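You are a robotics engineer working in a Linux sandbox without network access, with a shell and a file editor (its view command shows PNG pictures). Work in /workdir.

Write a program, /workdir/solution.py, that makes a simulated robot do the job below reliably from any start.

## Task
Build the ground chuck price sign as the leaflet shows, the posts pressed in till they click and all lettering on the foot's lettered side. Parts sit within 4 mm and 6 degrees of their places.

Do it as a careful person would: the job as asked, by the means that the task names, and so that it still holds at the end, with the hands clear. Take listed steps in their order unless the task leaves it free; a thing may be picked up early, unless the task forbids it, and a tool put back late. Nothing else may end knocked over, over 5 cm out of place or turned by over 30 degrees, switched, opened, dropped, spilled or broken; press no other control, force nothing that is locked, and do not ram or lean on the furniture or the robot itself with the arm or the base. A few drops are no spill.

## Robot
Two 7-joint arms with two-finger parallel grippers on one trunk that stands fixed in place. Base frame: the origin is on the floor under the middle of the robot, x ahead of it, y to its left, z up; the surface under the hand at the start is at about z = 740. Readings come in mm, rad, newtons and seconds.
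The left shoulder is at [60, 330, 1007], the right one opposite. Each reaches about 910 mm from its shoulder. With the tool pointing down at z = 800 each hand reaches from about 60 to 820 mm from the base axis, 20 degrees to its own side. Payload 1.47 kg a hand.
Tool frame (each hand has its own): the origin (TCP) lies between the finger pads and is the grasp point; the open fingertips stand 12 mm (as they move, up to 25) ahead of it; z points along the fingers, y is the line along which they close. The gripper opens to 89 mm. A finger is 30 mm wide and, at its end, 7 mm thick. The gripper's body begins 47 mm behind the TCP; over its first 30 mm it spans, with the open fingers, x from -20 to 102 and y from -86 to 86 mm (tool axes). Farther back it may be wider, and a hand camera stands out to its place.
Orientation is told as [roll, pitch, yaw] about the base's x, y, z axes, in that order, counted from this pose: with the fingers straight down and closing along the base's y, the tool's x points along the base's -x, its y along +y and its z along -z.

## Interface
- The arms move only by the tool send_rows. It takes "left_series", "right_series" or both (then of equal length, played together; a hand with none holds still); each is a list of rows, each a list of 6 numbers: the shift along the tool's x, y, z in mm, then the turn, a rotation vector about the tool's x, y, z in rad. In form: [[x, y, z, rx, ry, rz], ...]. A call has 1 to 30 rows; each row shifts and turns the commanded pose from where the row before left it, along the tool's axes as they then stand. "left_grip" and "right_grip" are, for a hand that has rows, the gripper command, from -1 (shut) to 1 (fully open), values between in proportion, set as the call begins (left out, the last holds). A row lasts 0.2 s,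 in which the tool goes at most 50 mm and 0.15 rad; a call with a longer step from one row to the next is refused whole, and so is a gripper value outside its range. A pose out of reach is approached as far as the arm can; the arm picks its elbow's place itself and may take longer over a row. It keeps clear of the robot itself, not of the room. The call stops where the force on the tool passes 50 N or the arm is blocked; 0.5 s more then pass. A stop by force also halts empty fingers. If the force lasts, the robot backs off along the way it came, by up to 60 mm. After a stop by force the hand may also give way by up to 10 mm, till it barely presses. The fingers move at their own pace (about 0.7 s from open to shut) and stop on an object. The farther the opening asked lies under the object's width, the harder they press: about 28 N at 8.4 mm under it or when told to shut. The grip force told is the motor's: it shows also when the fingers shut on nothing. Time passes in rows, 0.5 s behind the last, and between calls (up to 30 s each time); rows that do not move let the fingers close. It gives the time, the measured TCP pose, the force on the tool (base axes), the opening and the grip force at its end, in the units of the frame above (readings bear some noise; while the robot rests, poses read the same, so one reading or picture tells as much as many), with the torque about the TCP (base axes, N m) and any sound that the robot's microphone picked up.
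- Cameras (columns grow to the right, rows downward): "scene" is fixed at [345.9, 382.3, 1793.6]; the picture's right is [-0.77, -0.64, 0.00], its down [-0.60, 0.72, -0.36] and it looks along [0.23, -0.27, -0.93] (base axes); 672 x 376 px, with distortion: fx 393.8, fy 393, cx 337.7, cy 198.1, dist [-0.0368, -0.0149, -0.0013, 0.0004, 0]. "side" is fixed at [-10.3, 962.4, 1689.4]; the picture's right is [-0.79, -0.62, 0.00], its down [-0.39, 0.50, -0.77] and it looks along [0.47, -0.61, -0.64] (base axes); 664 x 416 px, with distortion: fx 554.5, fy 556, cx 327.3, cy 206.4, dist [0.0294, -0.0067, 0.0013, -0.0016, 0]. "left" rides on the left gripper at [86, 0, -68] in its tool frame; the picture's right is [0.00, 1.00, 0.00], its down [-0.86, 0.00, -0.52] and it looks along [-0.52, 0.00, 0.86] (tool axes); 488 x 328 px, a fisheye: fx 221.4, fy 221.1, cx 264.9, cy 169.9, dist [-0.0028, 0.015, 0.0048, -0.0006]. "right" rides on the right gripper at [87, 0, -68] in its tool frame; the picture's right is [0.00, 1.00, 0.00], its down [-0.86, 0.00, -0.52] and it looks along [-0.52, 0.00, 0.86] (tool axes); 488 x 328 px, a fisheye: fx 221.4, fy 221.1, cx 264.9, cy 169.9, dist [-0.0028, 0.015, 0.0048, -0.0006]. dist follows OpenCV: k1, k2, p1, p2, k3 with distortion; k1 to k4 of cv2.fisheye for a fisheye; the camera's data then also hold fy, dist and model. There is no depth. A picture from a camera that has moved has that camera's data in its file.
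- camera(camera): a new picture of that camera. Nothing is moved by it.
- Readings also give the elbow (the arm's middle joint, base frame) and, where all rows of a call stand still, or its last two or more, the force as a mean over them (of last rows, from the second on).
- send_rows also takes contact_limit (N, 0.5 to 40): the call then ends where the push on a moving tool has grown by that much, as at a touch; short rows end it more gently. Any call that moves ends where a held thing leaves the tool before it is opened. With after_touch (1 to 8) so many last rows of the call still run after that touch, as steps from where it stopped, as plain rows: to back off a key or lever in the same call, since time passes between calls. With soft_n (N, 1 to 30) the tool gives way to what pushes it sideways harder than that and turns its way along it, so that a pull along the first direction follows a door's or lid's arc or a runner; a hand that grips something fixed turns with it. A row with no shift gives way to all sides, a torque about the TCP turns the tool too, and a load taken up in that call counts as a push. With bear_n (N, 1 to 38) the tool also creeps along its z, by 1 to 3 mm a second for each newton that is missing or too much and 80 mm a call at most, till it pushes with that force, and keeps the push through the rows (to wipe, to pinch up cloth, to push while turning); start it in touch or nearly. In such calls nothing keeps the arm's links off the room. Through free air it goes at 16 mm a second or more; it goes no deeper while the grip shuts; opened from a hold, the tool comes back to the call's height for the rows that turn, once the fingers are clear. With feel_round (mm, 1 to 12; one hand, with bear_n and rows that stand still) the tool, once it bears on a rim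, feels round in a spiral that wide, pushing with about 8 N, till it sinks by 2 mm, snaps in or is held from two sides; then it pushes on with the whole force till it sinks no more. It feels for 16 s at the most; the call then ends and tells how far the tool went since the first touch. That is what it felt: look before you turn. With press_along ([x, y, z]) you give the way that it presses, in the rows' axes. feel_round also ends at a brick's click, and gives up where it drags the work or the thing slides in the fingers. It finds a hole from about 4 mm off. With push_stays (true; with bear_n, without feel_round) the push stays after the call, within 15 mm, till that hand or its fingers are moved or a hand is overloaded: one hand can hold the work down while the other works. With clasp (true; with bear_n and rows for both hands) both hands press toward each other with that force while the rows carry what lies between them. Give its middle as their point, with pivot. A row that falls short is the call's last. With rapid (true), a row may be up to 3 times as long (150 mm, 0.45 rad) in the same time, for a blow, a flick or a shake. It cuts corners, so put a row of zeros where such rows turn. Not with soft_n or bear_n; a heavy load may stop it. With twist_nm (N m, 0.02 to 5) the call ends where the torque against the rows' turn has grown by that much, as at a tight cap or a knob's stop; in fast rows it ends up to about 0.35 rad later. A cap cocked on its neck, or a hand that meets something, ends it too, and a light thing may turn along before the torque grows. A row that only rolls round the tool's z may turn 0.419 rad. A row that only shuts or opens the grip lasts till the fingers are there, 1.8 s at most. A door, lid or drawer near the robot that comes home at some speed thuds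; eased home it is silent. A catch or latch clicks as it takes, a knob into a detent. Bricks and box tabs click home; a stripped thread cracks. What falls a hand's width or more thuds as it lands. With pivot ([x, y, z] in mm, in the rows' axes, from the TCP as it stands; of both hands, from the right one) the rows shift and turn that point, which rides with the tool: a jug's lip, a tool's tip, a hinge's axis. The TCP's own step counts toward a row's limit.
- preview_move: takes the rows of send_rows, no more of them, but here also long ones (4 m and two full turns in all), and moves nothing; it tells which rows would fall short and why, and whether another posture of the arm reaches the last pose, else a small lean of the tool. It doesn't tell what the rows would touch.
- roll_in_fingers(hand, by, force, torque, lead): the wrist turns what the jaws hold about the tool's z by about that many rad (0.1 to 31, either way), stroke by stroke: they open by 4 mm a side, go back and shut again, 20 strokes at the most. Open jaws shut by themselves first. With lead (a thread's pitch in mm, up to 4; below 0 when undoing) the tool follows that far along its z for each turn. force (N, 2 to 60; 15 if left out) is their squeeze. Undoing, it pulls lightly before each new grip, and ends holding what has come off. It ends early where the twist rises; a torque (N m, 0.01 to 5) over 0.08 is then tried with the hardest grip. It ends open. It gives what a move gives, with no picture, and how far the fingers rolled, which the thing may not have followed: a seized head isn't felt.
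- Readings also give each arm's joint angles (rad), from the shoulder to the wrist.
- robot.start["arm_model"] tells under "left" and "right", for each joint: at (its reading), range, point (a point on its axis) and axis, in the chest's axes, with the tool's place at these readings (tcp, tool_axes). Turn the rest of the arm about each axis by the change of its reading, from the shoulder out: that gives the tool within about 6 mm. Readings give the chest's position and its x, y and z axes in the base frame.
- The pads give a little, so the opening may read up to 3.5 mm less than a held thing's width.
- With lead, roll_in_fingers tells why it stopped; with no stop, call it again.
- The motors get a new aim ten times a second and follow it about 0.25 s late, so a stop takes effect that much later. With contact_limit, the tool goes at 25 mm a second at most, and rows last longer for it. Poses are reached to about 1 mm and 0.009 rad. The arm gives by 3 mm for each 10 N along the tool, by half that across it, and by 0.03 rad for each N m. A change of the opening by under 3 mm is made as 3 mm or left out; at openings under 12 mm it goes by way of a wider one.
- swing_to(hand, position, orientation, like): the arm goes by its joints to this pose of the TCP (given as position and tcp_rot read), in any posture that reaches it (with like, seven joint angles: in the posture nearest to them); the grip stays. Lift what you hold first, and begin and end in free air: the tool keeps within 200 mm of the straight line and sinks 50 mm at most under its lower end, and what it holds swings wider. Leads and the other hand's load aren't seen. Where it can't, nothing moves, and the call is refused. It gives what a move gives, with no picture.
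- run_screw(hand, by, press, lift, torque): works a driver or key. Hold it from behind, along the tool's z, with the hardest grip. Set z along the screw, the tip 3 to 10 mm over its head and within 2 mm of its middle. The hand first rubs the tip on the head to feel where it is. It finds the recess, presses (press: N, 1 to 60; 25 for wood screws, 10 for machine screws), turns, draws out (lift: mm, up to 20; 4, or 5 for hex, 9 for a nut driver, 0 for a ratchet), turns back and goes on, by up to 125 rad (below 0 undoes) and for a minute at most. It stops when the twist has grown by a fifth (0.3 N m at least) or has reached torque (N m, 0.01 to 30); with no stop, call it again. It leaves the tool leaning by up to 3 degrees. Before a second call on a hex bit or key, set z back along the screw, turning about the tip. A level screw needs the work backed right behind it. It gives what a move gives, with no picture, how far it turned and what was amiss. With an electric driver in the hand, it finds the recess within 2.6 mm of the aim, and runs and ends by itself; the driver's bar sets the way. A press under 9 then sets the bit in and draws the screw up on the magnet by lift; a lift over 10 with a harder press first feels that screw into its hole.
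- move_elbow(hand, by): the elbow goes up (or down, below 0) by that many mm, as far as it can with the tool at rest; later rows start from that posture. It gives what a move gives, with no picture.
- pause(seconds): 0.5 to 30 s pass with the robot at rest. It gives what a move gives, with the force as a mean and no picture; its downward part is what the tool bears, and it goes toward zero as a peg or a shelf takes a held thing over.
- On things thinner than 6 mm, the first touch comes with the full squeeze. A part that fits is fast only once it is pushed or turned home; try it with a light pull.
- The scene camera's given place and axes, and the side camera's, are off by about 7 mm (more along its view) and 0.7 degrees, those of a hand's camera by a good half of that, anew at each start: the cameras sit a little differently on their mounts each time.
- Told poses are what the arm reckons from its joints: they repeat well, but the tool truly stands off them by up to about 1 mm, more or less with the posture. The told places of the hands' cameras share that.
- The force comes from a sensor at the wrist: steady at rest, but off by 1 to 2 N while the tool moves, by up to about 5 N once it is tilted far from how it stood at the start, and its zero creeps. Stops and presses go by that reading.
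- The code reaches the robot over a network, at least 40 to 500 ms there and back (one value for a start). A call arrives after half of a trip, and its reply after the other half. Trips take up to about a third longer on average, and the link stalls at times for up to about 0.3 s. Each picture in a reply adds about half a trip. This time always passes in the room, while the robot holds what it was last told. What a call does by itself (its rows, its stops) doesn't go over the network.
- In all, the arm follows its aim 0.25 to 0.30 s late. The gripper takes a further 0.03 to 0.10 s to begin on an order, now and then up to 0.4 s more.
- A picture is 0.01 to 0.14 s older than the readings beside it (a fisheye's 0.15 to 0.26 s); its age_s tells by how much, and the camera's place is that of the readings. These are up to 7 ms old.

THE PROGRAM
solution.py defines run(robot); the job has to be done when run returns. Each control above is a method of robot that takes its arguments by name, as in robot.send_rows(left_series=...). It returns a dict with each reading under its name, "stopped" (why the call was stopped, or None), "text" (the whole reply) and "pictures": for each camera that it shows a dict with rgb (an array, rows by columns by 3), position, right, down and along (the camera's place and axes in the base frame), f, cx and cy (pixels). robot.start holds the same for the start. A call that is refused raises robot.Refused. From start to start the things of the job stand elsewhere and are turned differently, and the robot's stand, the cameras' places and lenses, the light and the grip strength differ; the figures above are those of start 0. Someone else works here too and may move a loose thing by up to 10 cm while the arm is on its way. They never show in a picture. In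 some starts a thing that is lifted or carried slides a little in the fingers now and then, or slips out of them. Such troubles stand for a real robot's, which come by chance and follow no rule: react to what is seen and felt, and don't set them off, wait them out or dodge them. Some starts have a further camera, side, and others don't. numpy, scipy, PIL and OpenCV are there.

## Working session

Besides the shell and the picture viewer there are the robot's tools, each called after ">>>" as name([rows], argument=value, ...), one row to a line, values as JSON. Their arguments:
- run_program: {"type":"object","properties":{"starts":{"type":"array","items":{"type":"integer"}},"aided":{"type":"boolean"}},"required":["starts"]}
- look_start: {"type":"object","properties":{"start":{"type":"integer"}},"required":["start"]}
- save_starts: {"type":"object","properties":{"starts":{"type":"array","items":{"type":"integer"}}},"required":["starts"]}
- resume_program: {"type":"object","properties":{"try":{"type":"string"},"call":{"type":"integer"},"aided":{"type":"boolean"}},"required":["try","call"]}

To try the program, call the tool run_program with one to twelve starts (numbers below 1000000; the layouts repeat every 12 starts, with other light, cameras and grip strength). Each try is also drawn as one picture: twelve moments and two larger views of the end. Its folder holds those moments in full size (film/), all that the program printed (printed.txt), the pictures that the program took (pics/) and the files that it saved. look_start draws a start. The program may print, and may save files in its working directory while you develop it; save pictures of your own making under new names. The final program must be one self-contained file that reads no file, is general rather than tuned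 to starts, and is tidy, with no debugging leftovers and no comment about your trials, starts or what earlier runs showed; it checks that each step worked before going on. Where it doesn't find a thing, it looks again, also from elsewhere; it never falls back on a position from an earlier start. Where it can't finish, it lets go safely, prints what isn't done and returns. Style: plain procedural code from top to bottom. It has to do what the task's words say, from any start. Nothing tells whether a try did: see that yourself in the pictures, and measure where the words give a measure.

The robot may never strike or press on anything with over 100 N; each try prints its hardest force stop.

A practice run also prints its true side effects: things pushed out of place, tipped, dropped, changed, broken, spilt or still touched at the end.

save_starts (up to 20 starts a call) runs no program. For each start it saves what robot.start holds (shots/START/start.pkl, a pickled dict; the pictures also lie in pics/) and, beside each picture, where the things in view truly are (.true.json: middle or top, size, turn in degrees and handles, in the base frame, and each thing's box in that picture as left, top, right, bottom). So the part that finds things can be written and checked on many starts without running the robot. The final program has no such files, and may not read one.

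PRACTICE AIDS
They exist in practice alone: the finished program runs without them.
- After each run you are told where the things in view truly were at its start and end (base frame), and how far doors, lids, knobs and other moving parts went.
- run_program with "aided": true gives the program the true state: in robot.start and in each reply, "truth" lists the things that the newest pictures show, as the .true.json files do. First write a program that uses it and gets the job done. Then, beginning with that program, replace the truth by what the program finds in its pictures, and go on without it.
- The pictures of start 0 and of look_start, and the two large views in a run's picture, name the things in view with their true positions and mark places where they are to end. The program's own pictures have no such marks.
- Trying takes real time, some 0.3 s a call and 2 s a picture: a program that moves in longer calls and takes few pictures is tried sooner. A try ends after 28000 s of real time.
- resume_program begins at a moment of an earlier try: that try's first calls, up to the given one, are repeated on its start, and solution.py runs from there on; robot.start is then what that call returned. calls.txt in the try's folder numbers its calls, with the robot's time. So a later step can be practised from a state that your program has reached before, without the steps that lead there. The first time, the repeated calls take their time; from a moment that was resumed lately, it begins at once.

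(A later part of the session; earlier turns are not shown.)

```bash
cd /workdir && cat src/e_arms.py src/f_planning.py
```

```text
# ---------------------------------------------------------------- the arms' reach

def arm_model(start, hand):
    """An arm's joints in the base frame, with the ranges that leave it some freedom."""
    model, chest = start['arm_model'][hand], axes_pose(start['chest position'], *start['chest axes'])
    low, high = np.array(model['range']).T + [[0.12], [-0.12]]
    low[[3, 5]], high[[3, 5]] = (0.4, -1.2), (2.5, 2.4)
    return Record(at=np.array(model['at']), low=low, high=high, points=put(chest, np.array(model['point'])),
                  axes=unit(np.array(model['axis']) @ chest[:3, :3].T),
                  tool=chest @ axes_pose(model['tcp'], *model['tool_axes']))


def forward(hand, q):
    """Tool poses, joint places and joint axes for postures q."""
    arm = S.arm[hand]
    R, shift = np.eye(3)[None], np.zeros((len(q), 3))
    points, axes = np.zeros((2, len(q), 7, 3))
    for k, (point, axis) in enumerate(zip(arm.points, arm.axes)):
        points[:, k], axes[:, k] = R @ point + shift, R @ axis
        K, angle = np.cross(np.eye(3), axis), (q[:, k] - arm.at[k])[:, None, None]
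        R = R @ (np.eye(3) + np.sin(angle) * K + (1 - np.cos(angle)) * (K @ K))
        shift = points[:, k] - R @ point
    T = pose(shift)
    T[:, :3, :3] = R
    return T @ arm.tool, points, axes


def first_postures(hand, tools, swivel=0.0):
    """Postures from which to seek these tool poses: the arm toward them, the last joint turned to suit."""
    arm = S.arm[hand]
    way = tools[:, :3, 3] - 200 * tools[:, :3, 2] - arm.points[1]
    q = np.tile([0, -0.1, swivel, 1.6, 0, 1.2, 0], (len(tools), 1))
    q[:, 0] = np.arctan2(way[:, 1], way[:, 0]) * arm.axes[0, 2] - swivel
    T, _, axes = forward(hand, q)
    q[:, 6] = np.arctan2((np.cross(T[:, :3, 0], tools[:, :3, 0]) * axes[:, 6]).sum(1), (T[:, :3, 0] * tools[:, :3, 0]).sum(1))
    return q


def inverse(hand, tools, q=None, swivel=0.0):
    """Postures that reach the tool poses, sought from q if given, and which of them do."""
    arm, anew = S.arm[hand], q is None
    q = first_postures(hand, tools, swivel) if anew else q.copy()
    rounds = 36 if anew else 12
    for k in range(rounds):
        T, points, axes = forward(hand, q)
        turn = Rotation.from_matrix(tools[:, :3, :3] @ T[:, :3, :3].swapaxes(1, 2)).as_rotvec()
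        error = np.c_[tools[:, :3, 3] - T[:, :3, 3], 250 * turn]
        J = np.concatenate([np.cross(axes, T[:, None, :3, 3] - points), 250 * axes], -1)
        ease = 0.5 * (np.clip(q, arm.low + 0.15, arm.high - 0.15) - q) * (anew and k < rounds - 8)
        ease[:, 2] += 0.25 * (swivel - q[:, 2]) * (anew and k < rounds // 2)
        J[((q <= arm.low) | (q >= arm.high)) & (np.sign(q) * (J @ error[..., None])[..., 0] > 0) & (k > rounds // 2)] = 0
        rest = error[..., None] - J.swapaxes(1, 2) @ ease[..., None]
        step = ease + (J @ np.linalg.solve(J.swapaxes(1, 2) @ J + 100 * np.eye(6), rest))[..., 0]
        q += step / np.maximum(1, abs(step).max(1, keepdims=True) / 0.4)
        if anew and k < rounds // 2:
            q[:, 6] = (q[:, 6] + np.pi) % (2 * np.pi) - np.pi
            q[:, :6] = q[:, :6].clip(arm.low[:6], arm.high[:6])
        else:
            q = q.clip(arm.low, arm.high)
    return q, norm(error, axis=1) < 1.0


def within_reach(hand, tools):
    """A quick test that rules out tool poses that are plainly too far."""
    way = tools[:, :3, 3] - 247 * tools[:, :3, 2] - S.arm[hand].points[1]
    along = (way * tools[:, :3, 2]).sum(1)
    return np.hypot(along, norm(way - along[:, None] * tools[:, :3, 2], axis=1) - 76) < 646


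def strain(hand, q):
    """How awkward postures are."""
    arm = S.arm[hand]
    near_limit = np.clip(1 - np.minimum(q - arm.low, arm.high - q) / 0.3, 0, 1)
    return 0.7 * (near_limit ** 2).sum(1) + 0.15 * q[:, 2] ** 2 + 0.08 * q[:, 4] ** 2


def link_boxes(hand, q):
    """The arm from the shoulder to the flange, as rounded rods."""
    T, points, _ = forward(hand, q)
    behind = points[:, 6] - 100 * T[:, :3, 2]
    return np.stack([rods(points[:, 1], points[:, 3], 68), rods(points[:, 3], points[:, 5], 64),
                     rods(points[:, 5], behind, 52), rods(behind, points[:, 6] - 40 * T[:, :3, 2], 45)], 1)


def tool_now(hand):
    T = pose(S.now[hand + '_position'])
    T[:3, :3] = Rotation.from_euler('xyz', S.now[hand + '_tcp_rot']).as_matrix()
    return T @ POINTING_DOWN


def posture_now(hand):
    return np.array(S.now[hand + '_joint angles'])


def gap_now(hand):
    return S.now[hand + '_finger_gap']


def load_boxes(hand):
    """The hand and what it holds, in the tool frame."""
    held = S.held[hand]
    boxes = hand_boxes(gap_now(hand))
    return np.concatenate([boxes, placed(inv(held.grip), held.item.shape.boxes)]) if held else boxes


def arm_boxes(hand, loaded=True):
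    on_tool = load_boxes(hand) if loaded else hand_boxes(gap_now(hand))
    return np.concatenate([link_boxes(hand, posture_now(hand)[None])[0], placed(tool_now(hand), on_tool)])


def obstacles(leaving_out=None):
    """The room and all things that no hand holds."""
    away = [leaving_out] + [held.item for held in S.held.values() if held]
    return np.concatenate([ROOM, boxes_of([t for t in S.things if all(t is not a for a in away)]) if S.things else UNSEEN])


def postures(hand, tools, ways_out, on_tool, fixed, margin):
    """For tool poses that are entered and left in a straight line: a cost (infinite where the hand or the arm
    would not reach or not keep clear), and the postures at the inner and the outer end of that line."""
    outer = pose(ways_out) @ tools
    cost, inner_q, outer_q = np.full(len(tools), np.inf), np.zeros((len(tools), 7)), np.zeros((len(tools), 7))
    k = np.flatnonzero(within_reach(hand, tools) & within_reach(hand, outer))
    room = np.full(len(tools), 12.0)
    for share in np.linspace(0, 1, 1 + int(np.ceil(norm(ways_out, axis=-1).max(initial=0) / 22))):
        between = tools[k] + share * (outer[k] - tools[k])
        room[k] = np.minimum(room[k], clearance(placed(between, on_tool), fixed, 12 + margin) - margin)
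        k = k[room[k] > 0]
    for swivel in (0, -0.8, 0.8):
        if not len(k):
            break
        q, reached = inverse(hand, tools[k], swivel=swivel)
        q_out, reached_out = inverse(hand, outer[k], q)
        good = reached & reached_out & (abs(q - q_out).max(1) < 1)
        for end in (q, q_out):
            good[good] = clearance(link_boxes(hand, end[good])[:, 1:], fixed) > 12
        cost[k[good]] = (np.maximum(strain(hand, q), strain(hand, q_out)) + 0.8 * (1 - room[k] / 12) ** 2)[good]
        inner_q[k], outer_q[k], k = q, q_out, k[~good]
    return Record(cost=cost, inner=inner_q, outer=outer_q)


# ---------------------------------------------------------------- moving

def act(control, **arguments):
    """Works one of the robot's controls, takes in its readings, and notices when a held part has gone."""
    S.now = getattr(S.robot, control)(**arguments)
    S.clicks += sum('heard' in line and ('snap' in line or 'click' in line) for line in S.now['text'].split('\n'))
    for hand, held in S.held.items():
        if held:
            held.item.T = tool_now(hand) @ inv(held.grip)
            if gap_now(hand) < max(1.3, held.width - 6) or hand + '_series' in arguments and 'left the tool' in (S.now['stopped'] or ''):
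                S.held[hand] = None
                forget(held.item)
                raise Setback(f'the {held.item.kind} slipped out of the {hand} hand')
    return S.now['stopped']


def straight(hand, goal, speed=40.0, **options):
    """Moves the tool in a straight line; returns why it stopped short, or None."""
    start = tool_now(hand)
    step = step_between(start, goal)
    count = int(max(1, np.ceil(norm(step[:3]) / speed), np.ceil(norm(step[3:]) / 0.12)))
    shares = np.linspace(0, 1, count + 1)[:, None]
    way = pose(shares * step[:3], shares * step[3:])
    rows = [step_between(a, b).tolist() for a, b in zip(way, way[1:])]
    for first in range(0, count, 30):
        stopped = act('send_rows', **{hand + '_series': rows[first:first + 30]}, **options)
        if stopped:
            return stopped
    return None


def shift(hand, by, speed=40.0, **options):
    return straight(hand, pose(by) @ tool_now(hand), speed, **options)


def set_gap(hand, gap):
    act('send_rows', **{hand + '_series': [[0.0] * 6], hand + '_grip': float(np.clip(2 * gap / OPEN - 1, -1, 1))})


def arm_room(hand, q, fixed):
    """How clear an arm and its load keep in these postures; a load also has to stay over the table."""
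    on_tool = placed(forward(hand, q)[0], load_boxes(hand))
    room = np.minimum(clearance(link_boxes(hand, q)[:, 1:], fixed, 45), clearance(on_tool, fixed, 45))
    return np.minimum(room, on_tool[:, -1, 0, 3] - WHOLE_TABLE[0][0]) if S.held[hand] else room


def is_free(hand, a, b, fixed):
    """Whether the swing from posture a to b keeps clear; it may be close to things at its two ends."""
    q = np.linspace(a, b, 2 + int(abs(b - a).max() / 0.06))
    room, gone = arm_room(hand, q, fixed), abs(q - a).max(1)
    needed = np.minimum(room[0] + 25 * gone, max(room[-1], 3) + 25 * gone[::-1]) - 3
    return (room >= np.minimum(needed, 30)).all()


def postures_near(hand, q):
    """Postures with the tool drawn up, back, or toward the shoulder from where it is in posture q."""
    tool = forward(hand, q[None])[0][0]
    inward = unit((S.arm[hand].points[1] - tool[:3, 3]) * [1, 1, 0])
    ways = [Z, Z + 0.6 * inward, inward, -tool[:3, 2], inward - tool[:3, 2], np.sign(S.arm[hand].points[1, 1]) * Y]
    tools = pose(np.concatenate([length * unit(np.array(ways)) for length in (70, 150, 240)])) @ tool
    near, reached = inverse(hand, tools, np.tile(q, (len(tools), 1)))
    return near[reached]


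def find_path(hand, goal, fixed):
    """Postures that lead from the present one to the goal, clear of everything, or None."""
    start, arm = posture_now(hand), S.arm[hand]
    if is_free(hand, start, goal, fixed):
        return [start, goal]
    if arm_room(hand, goal[None], fixed)[0] < 0:
        return None
    high = np.where([1, 0, 0, 0, 0, 0, 1], [start, goal], [0, -0.6, 0, 1.5, 0, 1.5, 0])
    between = np.linspace(start, goal, 50) + np.random.default_rng(0).normal(0, 0.4, (50, 7))
    vias = np.concatenate([postures_near(hand, start), postures_near(hand, goal), high, [S.parked[hand]], between.clip(arm.low, arm.high)])
    nodes = np.concatenate([[start, goal], vias[arm_room(hand, vias, fixed) > 22]])
    lengths = norm((nodes[:, None] - nodes) * [1, 1, 1, 1, 0.5, 0.5, 0.3], axis=-1) ** 1.3 + 0.3
    lengths[0, 1], cleared = np.inf, set()
    for _ in range(120):
        before, route = csgraph.dijkstra(lengths, indices=0, return_predecessors=True)[1], [1]
        while route[0] > 0:
            route.insert(0, before[route[0]])
        if route[0] < 0:
            break
        for a, b in sorted(set(zip(route, route[1:])) - cleared):
            if not is_free(hand, nodes[a], nodes[b], fixed):
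                lengths[a, b] = lengths[b, a] = np.inf
                break
            cleared.add((a, b))
        else:
            return list(nodes[route])
    return None


def swing(hand, a, b):
    """Swings from posture a to posture b, in stretches short enough for the arm to keep to the line between them."""
    tools = forward(hand, np.linspace(a, b, 7))[0]
    places = tools[:, :3, 3]
    bulge = norm(places - np.linspace(places[0], places[-1], 7), axis=1).max()
    if bulge > 90 or places[:, 2].min() < places[[0, -1], 2].min() - 25 or abs(b - a).max() > 1.9:
        return follow(hand, [a, (a + b) / 2, b])
    angles = Rotation.from_matrix((tools[-1] @ POINTING_DOWN)[:3, :3]).as_euler('xyz')
    try:
        stopped = act('swing_to', hand=hand, position=places[-1].tolist(), orientation=angles.tolist(), like=b.tolist())
    except S.robot.Refused:
        stopped = next(filter(None, (straight(hand, tool) for tool in tools[2::2])), None)
    if stopped:
        raise Setback(f'the {hand} arm could not swing: {stopped}')


def follow(hand, path):
    for a, b in zip(path, path[1:]):
        swing(hand, a, b)


def surroundings(hand):
    return np.concatenate([obstacles(), arm_boxes(OTHER[hand])])


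def travel(hand, goal, make_way=True):
    """Takes an arm through free air to a posture; the other arm makes way if it has to."""
    other = OTHER[hand]
    path = find_path(hand, goal, surroundings(hand))
    if path is None and make_way and not is_parked(other):
        follow(other, find_path(other, S.parked[other], surroundings(other)) or [])
        path = find_path(hand, goal, surroundings(hand))
    if path is None:
        raise Setback(f'the {hand} arm has no free way')
    follow(hand, path)


def is_parked(hand):
    return abs(posture_now(hand) - S.parked[hand])[:6].max() < 0.15


def park(hand):
    if not is_parked(hand):
        travel(hand, np.r_[S.parked[hand][:6], posture_now(hand)[6].clip(-2.8, 2.8)])


# ---------------------------------------------------------------- choosing grips and viewpoints

SPARE_GAP = 14.0  # how much wider than a part the fingers open round it
RISE = 70.0  # how far over a resting part a hand stops to look, and how far it lifts it
# Ways to come at a part: spare opening, skew, room left round the hand, and what that costs.
APPROACHES = ((SPARE_GAP, 0, 1, 0), (7, 0, 1, 0.6), (12, 0.14, 0.5, 3.5), (12, -0.14, 0.5, 3.5), (7, 0, -1, 4.5))
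MEETING = np.array([400.0, 0, 960])
# Each part's height in the finished sign, and how far it goes down in touch with its neighbours to get there.
SEATS = {'post': (14, 22), 'rail': (36, 139), 'tile': (46, 12), 'panel': (110, 65), 'bar': (163, 12), 'flag': (182, 11)}


def list_grips(kind):
    """All sensible grips on a kind of part: tool poses in the part's frame, widths and costs."""
    pad = np.array(list(product(np.arange(-14, 15, 2.0), [0], np.arange(-37, 0, 2.0))))
    solid, grips = SHAPES[kind], []
    for block, axes in GRIP_BLOCKS[kind]:
        for axis, turn, sign, tilt in product(axes, (1, 2), (-1, 1), np.radians([0, 10, -10, 20, -20, 32, -32, 45, -45, 58, -58])):
            closing, inward = np.eye(3)[axis], sign * np.eye(3)[(axis + turn) % 3]
            along = np.cross(closing, inward)
            width, depth, length = 2 * abs(np.array([closing, inward, along])) @ block[4, :3]
            tilted = axes_pose((0, 0, 0), along, closing, inward) @ pose(turn=tilt * Y)
            points = put(tilted, pad)
            bites = [depth - 1.6] if depth < 13 else [b for b in (13, 17, 23, 32, 42) if b < depth - 1]
            offsets = np.unique(np.linspace(-1, 1, 7 if length > 100 else 5) * np.clip(length / 2 - 12, 0, 66))
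            for bite, offset in product(bites, offsets):
                sunk = bite - np.cos(tilt) - 15 * abs(np.sin(tilt))
                touching = points[points @ inward + sunk + np.cos(tilt) > 0]
                tip_at = block[:3, 3] + (sunk + np.cos(tilt) - depth / 2) * inward + (offset - touching.mean(0) @ along) * along
                area = 4 * np.sum(distance_to(points + tip_at, block[None]) < 0)
                lever = abs((tip_at + touching.mean(0) - solid.middle)[0]) * (kind != 'tile')
                cost = 2.5 * max(0, 1 - area / 450) ** 2 + 0.6 * abs(tilt) + lever / 60 + 0.4 * (axis != 1)
                for side in (np.eye(4), FACING_AWAY):
                    grips.append((pose(tip_at) @ tilted @ side @ pose(-tip(width) * Z), width, cost if area > 50 else np.inf))
    T, width, cost = map(np.array, zip(*grips))
    for w in np.unique(width):
        cost[(width == w) & (clearance(placed(T, hand_boxes(w)[6:]), solid.boxes) < 3)] = np.inf
    good = np.isfinite(cost)
    return Record(T=T[good], width=width[good], cost=cost[good])


def finger_room(width, spare=SPARE_GAP):
    """The space a hand takes while it closes on a part, or opens from it."""
    return np.concatenate([hand_boxes(min(OPEN, width + spare)), hand_boxes(width)[:2]])


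def rate_grips(hand, grips, T, rise, fixed, spare=SPARE_GAP, margin=1.0):
    """Costs and postures for taking or leaving a part at pose T, straight from above, by each of the grips."""
    tools = T @ grips.T
    out = Record(cost=np.full(len(tools), np.inf), inner=np.zeros((len(tools), 7)), outer=np.zeros((len(tools), 7)))
    for width in np.unique(grips.width):
        k = np.flatnonzero((grips.width == width) & (tools[:, 2, 2] < -0.4))
        rated = postures(hand, tools[k], rise * Z, finger_room(width, spare), fixed, margin)
        out.cost[k], out.inner[k], out.outer[k] = rated.cost + grips.cost[k], rated.inner, rated.outer
    return out


def arrival(kind):
    """How far over its seat a part arrives."""
    return {'tile': 82, 'rail': 165}.get(kind, SEATS[kind][1] + 40)


def seats_of(item, x):
    """The poses that count as seated at a place along the sign, in the foot's frame."""
    seat = pose([x, 0, SEATS[item.kind][0]])
    return [seat] if item.shape.text else [seat, seat @ FACING_AWAY]


def seating_costs(hand, item, x, grips):
    """For each grip, what it costs to seat the part with it."""
    return np.min([rate_grips(hand, grips, S.foot.T @ seat, arrival(item.kind), obstacles(item)).cost
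                   for seat in seats_of(item, x)], 0)


def plan_seating(hand, x):
    """How the hand can seat the part it holds, as it holds it, or None."""
    held, options = S.held[hand], []
    grip = Record(T=held.grip[None], width=np.array([held.width]), cost=np.zeros(1))
    for seat, (spare, margin) in product(seats_of(held.item, x), ((SPARE_GAP, 1.0), (8, -1.5))):
        rated = rate_grips(hand, grip, S.foot.T @ seat, arrival(held.item.kind), obstacles(), spare, margin)
        options.append(Record(cost=rated.cost[0] + 2 * (margin < 0) + effort(hand, rated.outer[0]), seat=seat, spare=spare,
                              grip=held.grip, inner=rated.inner[0], outer=rated.outer[0]))
    return min((o for o in options if np.isfinite(o.cost)), key=lambda o: o.cost, default=None)


def some_of(grips, k):
    return Record(T=grips.T[k], width=grips.width[k], cost=grips.cost[k])


def cheapest(cost, most):
    k = np.argsort(cost)[:most]
    return k[np.isfinite(cost[k])]


def room_for_two(grip, width, others):
    """How clear a second hand, at each of the other grips, keeps of a hand at this grip while one comes and one goes."""
    def swept(T, w):
        return np.concatenate([placed(T @ pose(-back * Z), finger_room(w)) for back in (0, 35)], -3)
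    room = np.zeros(len(others.T))
    for w in np.unique(others.width):
        room[others.width == w] = clearance(swept(others.T[others.width == w], w), swept(grip, width), 12)
    return room


def handover_costs(grip, width, takers, taker_costs):
    room = room_for_two(grip, width, takers)
    return np.where(room > 3.5, taker_costs + 1.5 * (1 - room / 12) ** 2, np.inf)


def can_pick(item, T, fixed):
    return any(np.isfinite(rate_grips(hand, S.grips[item.kind], T, RISE, fixed, 10).cost).any() for hand in HANDS)


def rise_for(item):
    """How far a part has to go straight up to be free."""
    in_sign = clearance(boxes_of([item]), boxes_of(S.sign[1:])) < 5
    return max(RISE, S.foot.T[2, 3] + 195 - item.T[2, 3]) if in_sign else RISE


def plan_pick(item, places):
    """The best hand and grip to pick up a part that is to go to one of these places along the sign. Seating it with
    the same grip is best, handing it over next best, and laying it down for another grip the last resort.
    Where room is short, the fingers open less, or close askew and so turn the part."""
    grips, options = S.grips[item.kind], []
    hides_sign = (abs(grips.T[:, 1, 1]) > 0.9) * (item.kind == 'tile' and not item.sign)
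    seating = {hand: [seating_costs(hand, item, x, grips) for x in places] for hand in HANDS}
    for (spare, skew, margin, extra), hand in product(APPROACHES, HANDS):
        if any(option.cost < 7 * extra for option in options):
            break
        skewed = about_middle(item, pose(turn=skew * Z))
        picking = rate_grips(hand, grips, skewed, rise_for(item), obstacles(item), spare, margin)
        own = picking.cost + effort(hand, picking.outer) + extra + 30 * hides_sign
        np.add.at(own, [k for h, k in item.tried if h == hand], 1.0)
        onward = np.minimum(np.max(seating[hand], 0), 20.0)
        takers = [cheapest(cost, 60) for cost in seating[OTHER[hand]]]
        for k in cheapest(own, 70) if all(map(len, takers)) else ():
            if own[k] + 4 < min([(own + onward).min()] + [option.cost for option in options]):
                onward[k] = min(onward[k], 4 + max(
                    handover_costs(grips.T[k], grips.width[k], some_of(grips, t), cost[t]).min()
                    for t, cost in zip(takers, seating[OTHER[hand]])))
        options += [Record(cost=own[k] + onward[k], hand=hand, index=k, width=grips.width[k], spare=spare, skew=skew,
                           posture=picking.outer[k]) for k in cheapest(own + onward, 1)]
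    return min(options, key=lambda o: o.cost, default=None)


def meeting_poses(item, count=1500):
    """Poses in all orientations for a part in the free air between the arms."""
    turns = Rotation.random(count, random_state=1).as_rotvec()
    places = MEETING + np.random.default_rng(1).uniform(-1, 1, (count, 3)) * [50, 70, 30]
    return pose(places, turns) @ pose(-item.shape.middle)


def unhandiness(hand, tools):
    """How far tools point from down, ahead and toward the other arm."""
    handy = unit(np.array([0.45, -0.7 * np.sign(S.arm[hand].points[1, 1]), -0.55]))
    return 1 - tools[..., :3, 2] @ handy


def effort(hand, q):
    return 0.12 * norm(q - posture_now(hand), axis=-1)


def plan_handover(giver, x):
    """Where the hands meet, and the grip by which the other hand takes the part to seat it."""
    held, taker = S.held[giver], OTHER[giver]
    grips, fixed = S.grips[held.item.kind], obstacles()
    cost = seating_costs(taker, held.item, x, grips)
    k = cheapest(cost, 200)
    cost = handover_costs(held.grip, held.width, some_of(grips, k), cost[k])
    meetings = meeting_poses(held.item)
    for index in k[cheapest(cost, 6)]:
        grip, width = grips.T[index], grips.width[index]
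        T = meetings[cheapest(unhandiness(giver, meetings @ held.grip) ** 2 + unhandiness(taker, meetings @ grip) ** 2, 120)]
        giving, taking = (postures(hand, T @ g, -back * (T @ g)[:, :3, 2], hand_boxes(OPEN), fixed, 35)
                          for hand, g, back in ((giver, held.grip, 60), (taker, grip, RISE)))
        for n in cheapest(giving.cost + taking.cost + effort(giver, giving.inner) + effort(taker, taking.outer), 40):
            arms = link_boxes(giver, giving.inner[[n]]), link_boxes(taker, taking.inner[[n]])
            if clearance(arms[0], arms[1][0]) > 25 and clearance(placed(T[n], held.item.shape.boxes), fixed) > 25:
                return Record(grip=grip, width=width, giving=giving.inner[n], taking=taking.outer[n])
    return None


def viewpoints(point, facing, cone, distances):
    """Tool poses whose camera looks at a point from within a cone round a direction, with a cost for each."""
    rng = np.random.default_rng(2)
    out = unit(rng.normal(size=(8000, 3)))
    out = out[out @ facing > np.cos(cone)][:240]
    distance = rng.uniform(*distances, len(out))
    across = unit(np.cross(rng.normal(size=out.shape) * 0.45 + unit(Z + X), -out))
    tools = pose(point + distance[:, None] * out)
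    tools[:, :3, :3] = np.stack([np.cross(across, -out), across, -out], -1)
    tools = tools @ pose(turn=0.36 * Y) @ pose(-MOUNT[:3, 3])
    return tools, distance / 120 + 3 * (1 - out @ facing)


def plan_view(hand, points, facing, cone, distances, extra=np.zeros((0, 5, 4)), screens=None):
    """The way to the best posture from which a hand's camera sees these points, or None."""
    tools, cost = viewpoints(points.mean(0), unit(facing), cone, distances)
    fixed = surroundings(hand)
    rated = postures(hand, tools, 0 * Z, load_boxes(hand), np.concatenate([fixed, extra]), 30)
    cost = cost + rated.cost + effort(hand, rated.inner)
    for k in np.flatnonzero(np.isfinite(cost)):
        in_the_way = np.concatenate([fixed if screens is None else screens, placed(tools[k], load_boxes(hand))])
        hidden = blocked((tools[k] @ MOUNT)[:3, 3], points, in_the_way).mean()
        cost[k] += 6 * hidden if hidden < 0.7 else np.inf
    return next(filter(None, (find_path(hand, rated.inner[k], fixed) for k in cheapest(cost, 5))), None)
```

```bash
cd /workdir && cat src/g_looking.py
```

```text
# ---------------------------------------------------------------- reading the lettering

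# The signs that tiles may bear, and the lines GROUND CHUCK, PRICE PER POUND and SPECIAL.
TILE_SIGNS = '$3.98467'
TILE_ART = """
    .....++..... ............ ............ ............ ............ ............ ............ ............
    .....##..... ............ ............ ............ ............ ............ ............ ............
    ...+####.... ..++++++++.. ............ ....+##+.... ...+####+... ....+++..... ....+##+.... ..########..
    ..+######+.. ..########+. ............ ..+######... ..+######+.. ...+##+..... ...######+.. ..########..
    ..###++###.. ..+#######+. ............ ..###++###.. ..###.+###.. ...###...... ..###++##+.. ..##+++###..
    ..##+..+##+. ......+###.. ............ ..###..+##.. ..##+..+##.. ...##+...... ..##+..###.. ..++...##+..
    ..##+...##+. .....+###... ............ ..##+..+##.. ..##+..+##.. ..+##+...... ..##+..+++.. ......+##+..
    ..###....... ....+###.... ............ ..##+..+##+. ..###..###.. ..###....... ..##++++.... ......+##...
    ..+###+..... ....####+... ............ ..###..###+. ..+######... .+##+..+++.. ..#######... ......###...
    ...+####+... .....++##+.. ............ ..+#######+. ...######... .+##+..##+.. ..#######+.. ......##+...
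    .....####+.. .......+##.. ............ ...#######+. ..###++##+.. .###+++###.. ..###..###.. .....+##+...
    ......+###.. ........##+. ............ ....++++##+. ..##+..+##.. .#########+. ..##+..+##.. .....###....
    .+##...+##+. ..++....##+. ............ ..+++..+##+. ..##+..+##.. .++#######+. ..##+..+##.. .....##+....
    .+##+...##+. ..###..+##+. ............ ..###..+##+. ..##+..+##.. ....+++###+. ..##+..###.. ....+##+....
    ..###++###+. ..###..+##.. .....##..... ..+##++###.. ..###++###.. .......###.. ..###++###.. ....###.....
    ..+######+.. ..+######+.. ....+##+.... ...######+.. ..+######+.. .......###.. ...######+.. ....###.....
    ...+####+... ...+#####... .....##..... ....####+... ...+####+... .......+#+.. ....+##+.... ...+##+.....
    .....##..... .....++..... ............ ............ ............ ............ ............ ............
    .....++..... ............ ............ ............ ............ ............ ............ ............"""
LINE_ART = {'panel': """
    ####+.+######..######..##..+##.+##+.+##.+#####+.....+####+..##..+#+.##+..##..+####+..##.+#
    +..++.+#+..##++##..##+.##..+##.####++##.##+..##+...+#+..++..##..+#+.##+..##.+#+..++..##+#+
    ++###.+#####+.+##..+#+.##..+##.+#######.##+..##+...+#+......#######.##+..##.+#+......####+
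    +.+##.###.##+.+##..###+##+.+##.###.####.##+..##+...+##..+#..##..+##.##+..##.+##..++..##++#
    ####+.+#+..##..######..+#####..##+..###.######+.....+####+..##..+#+..#####+..+####+..##..+""", 'rail': """
    .+####+####++#++###++####...####+####++####...####++####.##.##+##.##+####+
    .+#+#####+####+#+.+++#+.....##+####+..##+##+..##+####++#+##.##+#####+#+.##
    .+####+####+####+...+##+....####+###+.+####...####+##..#+#+.##+#####+#+.#+
    .+#+...##+#++#+##++++#+.....##...##+..+#+#+...##...+#++#+##+##+#++##+#+.#+
    .+#....#+.#++#.+##+.+###+...#+...+###+++.++...#+....+##+..+##..++.++.+#++.""", 'flag': """
    ####+++######+####+++.#######++##..+####..+##+..
    #++++.###.+##+###+....##+..++.###..#####+..##+..
    ####+.######+.+###+...##+.....+##..##+###.+##+..
    +++##+###.....+##.....##+..++.+##.+######++##+..
    ####+++#+.....+##++++.+##+##+.+#++###++##++#####"""}
INKED = {'tile': 0.1, 'foot': 0.15, 'rail': 0.13, 'panel': 0.13, 'flag': 0.08}  # a lettered face's least contrast


def face_in(view, item, T):
    """The lettered area of a thing at pose T: its brightness (NaN where hidden) and the pixels it gets per mm."""
    half, low, high = item.shape.text
    depth = item.shape.boxes[0][4, 1] + 0.4
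    points = put(T, np.array([[x, -depth, z] for z in range(high, low - 1, -1) for x in range(-half, half + 1)]))
    eye = camera_of(view)[:3, 3]
    pixels = project(view, put(inv(camera_of(view)), points))
    screens = np.concatenate([placed(T, item.shape.boxes), screens_near(item, [eye], S.things)])
    shown = in_picture(view, pixels) & ~blocked(eye, points, screens) & ~blocked(eye, points, view.robot, 2.5)
    brightness = np.where(shown, np.log(sample(view.rgb, pixels)[:, 1] + 0.03), np.nan).reshape(high - low + 1, -1)
    slopes = [np.diff(pixels.reshape(*brightness.shape, 2), axis=axis).mean((0, 1)) for axis in (0, 1)]
    return Record(brightness=brightness, shown=shown.mean(), detail=np.linalg.svd(slopes)[1][1])


def best_face(views, item, T):
    """The best sight of the face that is the lettered one at pose T, or None if no view shows it well."""
    faces = [face_in(view, item, T) for view in views]
    faces = [f for f in faces if f.detail > 0.5 and f.shown > (0.8 if item.kind == 'tile' else 0.33)]
    return max(faces, key=lambda f: f.detail * f.shown ** 4, default=None)


def strokes(face):
    """A face's brightness without its slow changes along the lines of text."""
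    shown = np.isfinite(face.brightness)
    total, count = (ndimage.uniform_filter1d(v, 21, 1) for v in (np.where(shown, face.brightness, 0), 1.0 * shown))
    return face.brightness - total / np.maximum(count, 1e-3)


def likeness(face, rows, dark_to_light='.+#'):
    """How well a face's marks match a drawing, at the best of small shifts."""
    shown = np.isfinite(face.brightness)

    def marks(picture):
        fine, broad = (ndimage.gaussian_filter(np.where(shown, picture, 0), blur)[shown]
                       / ndimage.gaussian_filter(1.0 * shown, blur)[shown] for blur in (1, 6))
        return unit(fine - broad)

    drawn = cv2.resize(np.array([[dark_to_light.index(c) for c in row] for row in rows], float), shown.shape[::-1])
    seen = marks(np.exp(face.brightness))
    return max(seen @ marks(ndimage.shift(drawn, by, order=0, mode='nearest')) for by in product(range(-2, 3), repeat=2))


def read_glyph(face):
    """The sign on a tile's face, or None if it is not plain to read."""
    scores = [likeness(face, TILE_ART.split()[k::len(TILE_SIGNS)], '#+.') for k in range(len(TILE_SIGNS))]
    second, best = np.sort(scores)[-2:]
    return TILE_SIGNS[np.argmax(scores)] if best > 0.75 and 1 - best < 0.75 * (1 - second) else None


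def head_over_heels(item):
    return pose(item.shape.middle, np.pi * Y) @ pose(-item.shape.middle)


def turn_frame(item, half_turn):
    """Notes that a thing lies the other way round than was thought."""
    item.T, item.home = item.T @ half_turn, item.home @ half_turn
    for held in S.held.values():
        if held and held.item is item:
            held.grip = half_turn @ held.grip


def read_lettering(item, views):
    """Learns what the views tell about which face of a thing is lettered, which way up, and with what."""
    faces = [best_face(views, item, T) for T in (item.T, item.T @ FACING_AWAY)]
    if not any(faces):
        return
    front, back = (np.nanstd(strokes(face)) if face else INKED[item.kind] for face in faces)
    if back > front:
        turn_frame(item, FACING_AWAY)
        item.sign = None
    item.sided, face = True, faces[int(back > front)]
    if item.sign or face is None or max(front, back) < INKED[item.kind]:
        return
    if item.kind == 'tile':
        item.sign = read_glyph(face)
    elif item.kind in LINE_ART:
        rows = LINE_ART[item.kind].split()
        upright = likeness(face, rows)
        inverted = likeness(face, [row[::-1] for row in rows[::-1]]) if item.kind != 'flag' else 0
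        if max(upright, inverted) > 0.55:
            turn_frame(item, UPRIGHT if upright > inverted else head_over_heels(item))
            item.sign = item.kind
    else:
        item.sign = item.kind


# ---------------------------------------------------------------- looking round

# Where a hand takes pictures of the table: how far ahead and to its own side, how far it turns inward and leans ahead.
STATIONS = (((400, 0, 0, 0), (400, 260, 0, 0), (420, 500, 0, 0), (620, 490, 0, 0), (620, 260, 0, 0), (620, 50, 0, 0),
             (680, 70, 0, 0.45), (700, 330, 0, 0.45)),
            ((470, 130, 0.5, 0), (640, 160, 1.3, 0), (700, 400, 1.0, 0.3), (520, 600, 0.8, 0.2), (330, 380, 0.3, 0)),
            ((330, 60, -0.6, 0), (560, 30, -1.2, 0.2), (560, 330, -0.7, 0.3), (600, 480, 2.0, 0), (560, 150, 2.4, 0)))
# How many things of each kind to look for; kinds that look alike are sought together.
STOCK = ({'leaflet': 1}, {'panel': 1}, {'spare panel': 1}, {'flag': 1}, {'tile': 12}, {'bar': 1, 'rail': 1},
         {'tile holder': 2, 'post holder': 1})


def look(*hands):
    """Fresh views from the cameras of these hands."""
    act('pause', seconds=0.5)
    robot = np.concatenate([arm_boxes(hand, loaded=False) for hand in HANDS])
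    return [make_view(hand, S.robot.camera(camera=hand)['pictures'][hand], tool_now(hand), robot) for hand in hands]


def tour():
    """Views of the table from high up, by one free hand after the other; each tour takes other stations."""
    views = []
    for hand in [hand for hand in HANDS if not S.held[hand]]:
        side = np.sign(S.arm[hand].points[1, 1])
        park(OTHER[hand])
        set_gap(hand, OPEN)
        tools = np.array([pose([x, side * y, 1010], -side * turn * Z) @ pose(turn=(0.09 - lean) * Y) @ POINTING_DOWN
                          for x, y, turn, lean in STATIONS[S.tours % len(STATIONS)]])
        q, reached = inverse(hand, tools)
        for posture in q[reached]:
            if path := find_path(hand, posture, surroundings(hand)):
                follow(hand, path)
                views += look(hand)
        park(hand)
    S.tours += 1
    return views


def of_kind(*kinds):
    return [t for t in S.things if t.kind in kinds]


def is_built_in(item):
    return any(item is part for part in S.sign)


def is_held(item):
    return any(held and held.item is item for held in S.held.values())


def loose(kind):
    return [t for t in of_kind(kind) if not is_built_in(t)]


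def others_than(item):
    return [t for t in S.things if t is not item]


def is_still_there(item, views):
    views = best_views(views, item)
    if not views:
        return True
    same = best_fit(views, [thing(item.kind, item.T)], others_than(item), ON_TABLE, (2, 2))
    return same.seen < 12 or same.quality > 0.6 * min(item.quality, 0.6) and norm(middle_of(same) - middle_of(item)) < 4


def add_holder(item, views):
    """If an upright panel or flag stands in a holder, notes the holder and sets the part in its middle."""
    kind = item.kind.split()[-1] + ' holder'
    holder = best_fit(best_views(views, item), [holder_under(item, kind)], S.things, ON_TABLE, (8, 5, 3, 2, 2))
    if holder.quality > 0.3:
        item.T = holder.T @ pose(RESTS[item.kind][0][1] * Z)
        S.things += [holder] if has_room(holder, S.things) else []


def follow_foot(space):
    """Moves the sign to where its foot is seen, if the foot matches better there than where it was."""
    others = [t for t in S.things if not is_built_in(t)]
    if found := find(space, ['foot'], others, 0.3):
        best = best_fit(best_views(space.views, found), [thing('foot', S.foot.T), found], others, ON_TABLE)
        T = best.T if best.T[:3, 0] @ S.foot.T[:3, 0] > 0 else best.T @ FACING_AWAY
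        for part in S.sign[::-1]:
            part.T = T @ inv(S.foot.T) @ part.T


def take_stock(views):
    """Brings the list of things up to date with these views; returns the space that they show."""
    S.things = [t for t in S.things if is_built_in(t) or is_held(t) or is_still_there(t, views)]
    space = scan(views, WHOLE_TABLE)
    follow_foot(space)
    for counts in STOCK:
        while (kinds := [kind for kind in counts if len(of_kind(kind)) < counts[kind]]) and (
                item := find(space, kinds, S.things, 0 if 'leaflet' in counts else 0.38)):
            S.things.append(item)
            if item.kind == 'leaflet' and item.T[0, 1] < 0:
                item.T = item.T @ FACING_AWAY
            if item.kind in ('panel', 'spare panel', 'flag') and item.T[2, 2] > 0.9:
                add_holder(item, views)
    for holder in of_kind('post holder') if len(of_kind('post')) < 2 else ():
        for post in posts_in(holder, views, S.things)[:2]:
            if post.quality > 0.28 and len(of_kind('post')) < 2 and has_room(post, of_kind('post')):
                S.things.append(post)
    while len(of_kind('post')) < 2 and (item := find(space, ['post'], S.things, 0.4)):
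        S.things.append(item)
    return space


def first_look():
    """Learns how the cameras sit and see, and finds the foot and everything else."""
    S.views += tour()
    for hand in HANDS:
        own = [view for view in S.views if view.hand == hand]
        S.mount[hand] = find_mount(own, gap_now(hand))
        S.table_colour[hand] = table_colour(own)
    for view in S.views:
        view.labels = None
    S.foot = find(scan(S.views, WHOLE_TABLE), ['foot'], [], 0.15)
    if not S.foot:
        raise Setback('the foot was not found')
    true_up_mounts(S.views, S.foot)
    S.things, S.sign = [S.foot], [S.foot]
    take_stock(S.views)


def search(kind):
    """Looks over the table anew; if that shows no further part of the given kind, also for one that lies askew."""
    S.views = S.views[-20:] + tour()
    known = loose(kind)
    space, S.missing = take_stock(S.views), None
    if kind in RESTS and all(any(t is k for k in known) for t in loose(kind)):
        S.things += filter(None, [find(space, [kind], S.things, 0.3, askew=True)])


def face_points(item):
    half, low, high = item.shape.text
    return put(item.T, np.array(list(product((-half, 0, half), [-item.shape.boxes[0][4, 1] - 1], (low, high)))))


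def view_of(hands, points, facing, cone, distances=(190, 300), **options):
    """Takes the first of these hands that can see the points to a viewpoint, and returns that hand."""
    for hand in hands:
        path = plan_view(hand, points, facing, cone, distances, **options)
        if path:
            follow(hand, path)
            return hand
    return None


def on_the_table(item, T):
    """A pose lowered or raised till the thing touches the table."""
    return pose((TABLE - put(T, corners(item.shape.boxes))[:, 2].min()) * Z) @ T


def settle(item, views):
    """Fits a resting thing to close views, also moved, turned about or leaning; returns how well it fits."""
    others = others_than(item)
    holders = [t for t in others if 'holder' in t.kind and distance_to(item.T[:3, 3], boxes_of([t]))[0] < 0]
    if holders and stands_raised(item):
        fit(views, [([item, holders[0]], (1.5, 1.5, 0.01, 1e-4, 1e-4, 0.02))], others, (5, 3, 2, 2))
        best = best_fit(views, [thing(item.kind, item.T)], others, (1, 1, 0.01, 0.005, 0.005, 0.005))
    else:
        poses = [about_middle(item, pose(turn=a * Z)) for a in (0, 0.12, -0.12)]
        poses += [item.T @ head_over_heels(item)] * (item.kind not in ('foot', 'panel') and not item.sign)
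        around = middle_of(item)[:2] + np.array([[-1], [1]]) * (item.shape.size.max() / 2 + 110)
        poses += [rival.T for rival in [find(scan(views, around), [item.kind], others)] if rival]
        best = best_fit(views, [thing(item.kind, T) for T in poses], others, ON_TABLE, (8, 5, 3, 2, 2))
        leans = [about_middle(best, pose(turn=best.T[:3, :3] @ (a * axis))) for a in (0.25, -0.25)
                 for axis in (X, Y, Z) if abs(best.T[2, :3] @ axis) < 0.7]
        leaning = best_fit(views, [thing(item.kind, T) for T in [best.T] + [on_the_table(best, T) for T in leans]],
                           others, ANYHOW, (8, 5, 3, 2, 2))
        if leaning.quality > 1.15 * best.quality + 0.03:
            best = leaning
            best.T = max(best.T, on_the_table(best, best.T), key=lambda T: T[2, 3])
    if best.quality > 0.3:
        if norm(step_between(item.T, best.T)[3:]) > 0.5:
            item.sign, item.sided = None, False
        item.T, item.quality = best.T, best.quality
    return best.quality


def forget(item, views=()):
    """Notes that a thing is not where it was, and that older views of the table no longer hold."""
    S.things = S.things if item is S.foot else others_than(item)
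    S.views, S.tours, S.missing = list(views), 0, item.kind


def nearest_hands(point):
    return sorted(HANDS, key=lambda hand: norm(S.arm[hand].points[1] - point))


def examine(item):
    """Looks closely at a resting thing until its pose is certain, and reads it if a camera can get to its face."""
    middle = middle_of(item)
    hands = nearest_hands(middle)
    toward = unit((S.arm[hands[0]].points[1] - middle) * [1, 1, 0])
    if item.shape.text and abs(item.T[2, 1]) < 0.5:
        toward = item.T[:3, 1] * np.sign(item.T[:3, 1] @ toward)
    top = corners(boxes_of([item])[:1])
    top = top[top[:, 2] >= middle[2]] + 2 * Z
    views, quality = [], 0.0
    for turn in (0.7, -0.7, 0, 1.6, -1.6, np.pi):
        hand = view_of(hands, top, Z + pose(turn=turn * Z)[:3, :3] @ toward, 0.4)
        views += look(hand) if hand else []
        if hand and len(views) > 1:
            quality = settle(item, views)
            if quality > 0.45 or quality < 0.3 and len(views) > 2:
                break
    if quality < 0.3 and len(views) > 1:
        forget(item, views)
        raise Setback(f'the {item.kind} is not where it was')
    if norm(middle_of(item) - middle) > 30:
        S.views = []
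        raise Setback(f'the {item.kind} has moved')
    if item.shape.text:
        if not item.sided and item.T[:3, 1] @ (toward + Z) > 0:
            turn_frame(item, FACING_AWAY)
        read_lettering(item, views)
        for _ in range(2):
            if item.sign or item.T[2, 1] > 0.5:
                break
            hand = view_of(hands, face_points(item), 0.6 * Z - item.T[:3, 1], 0.45, (165, 240))
            read_lettering(item, look(hand) if hand else [])
```

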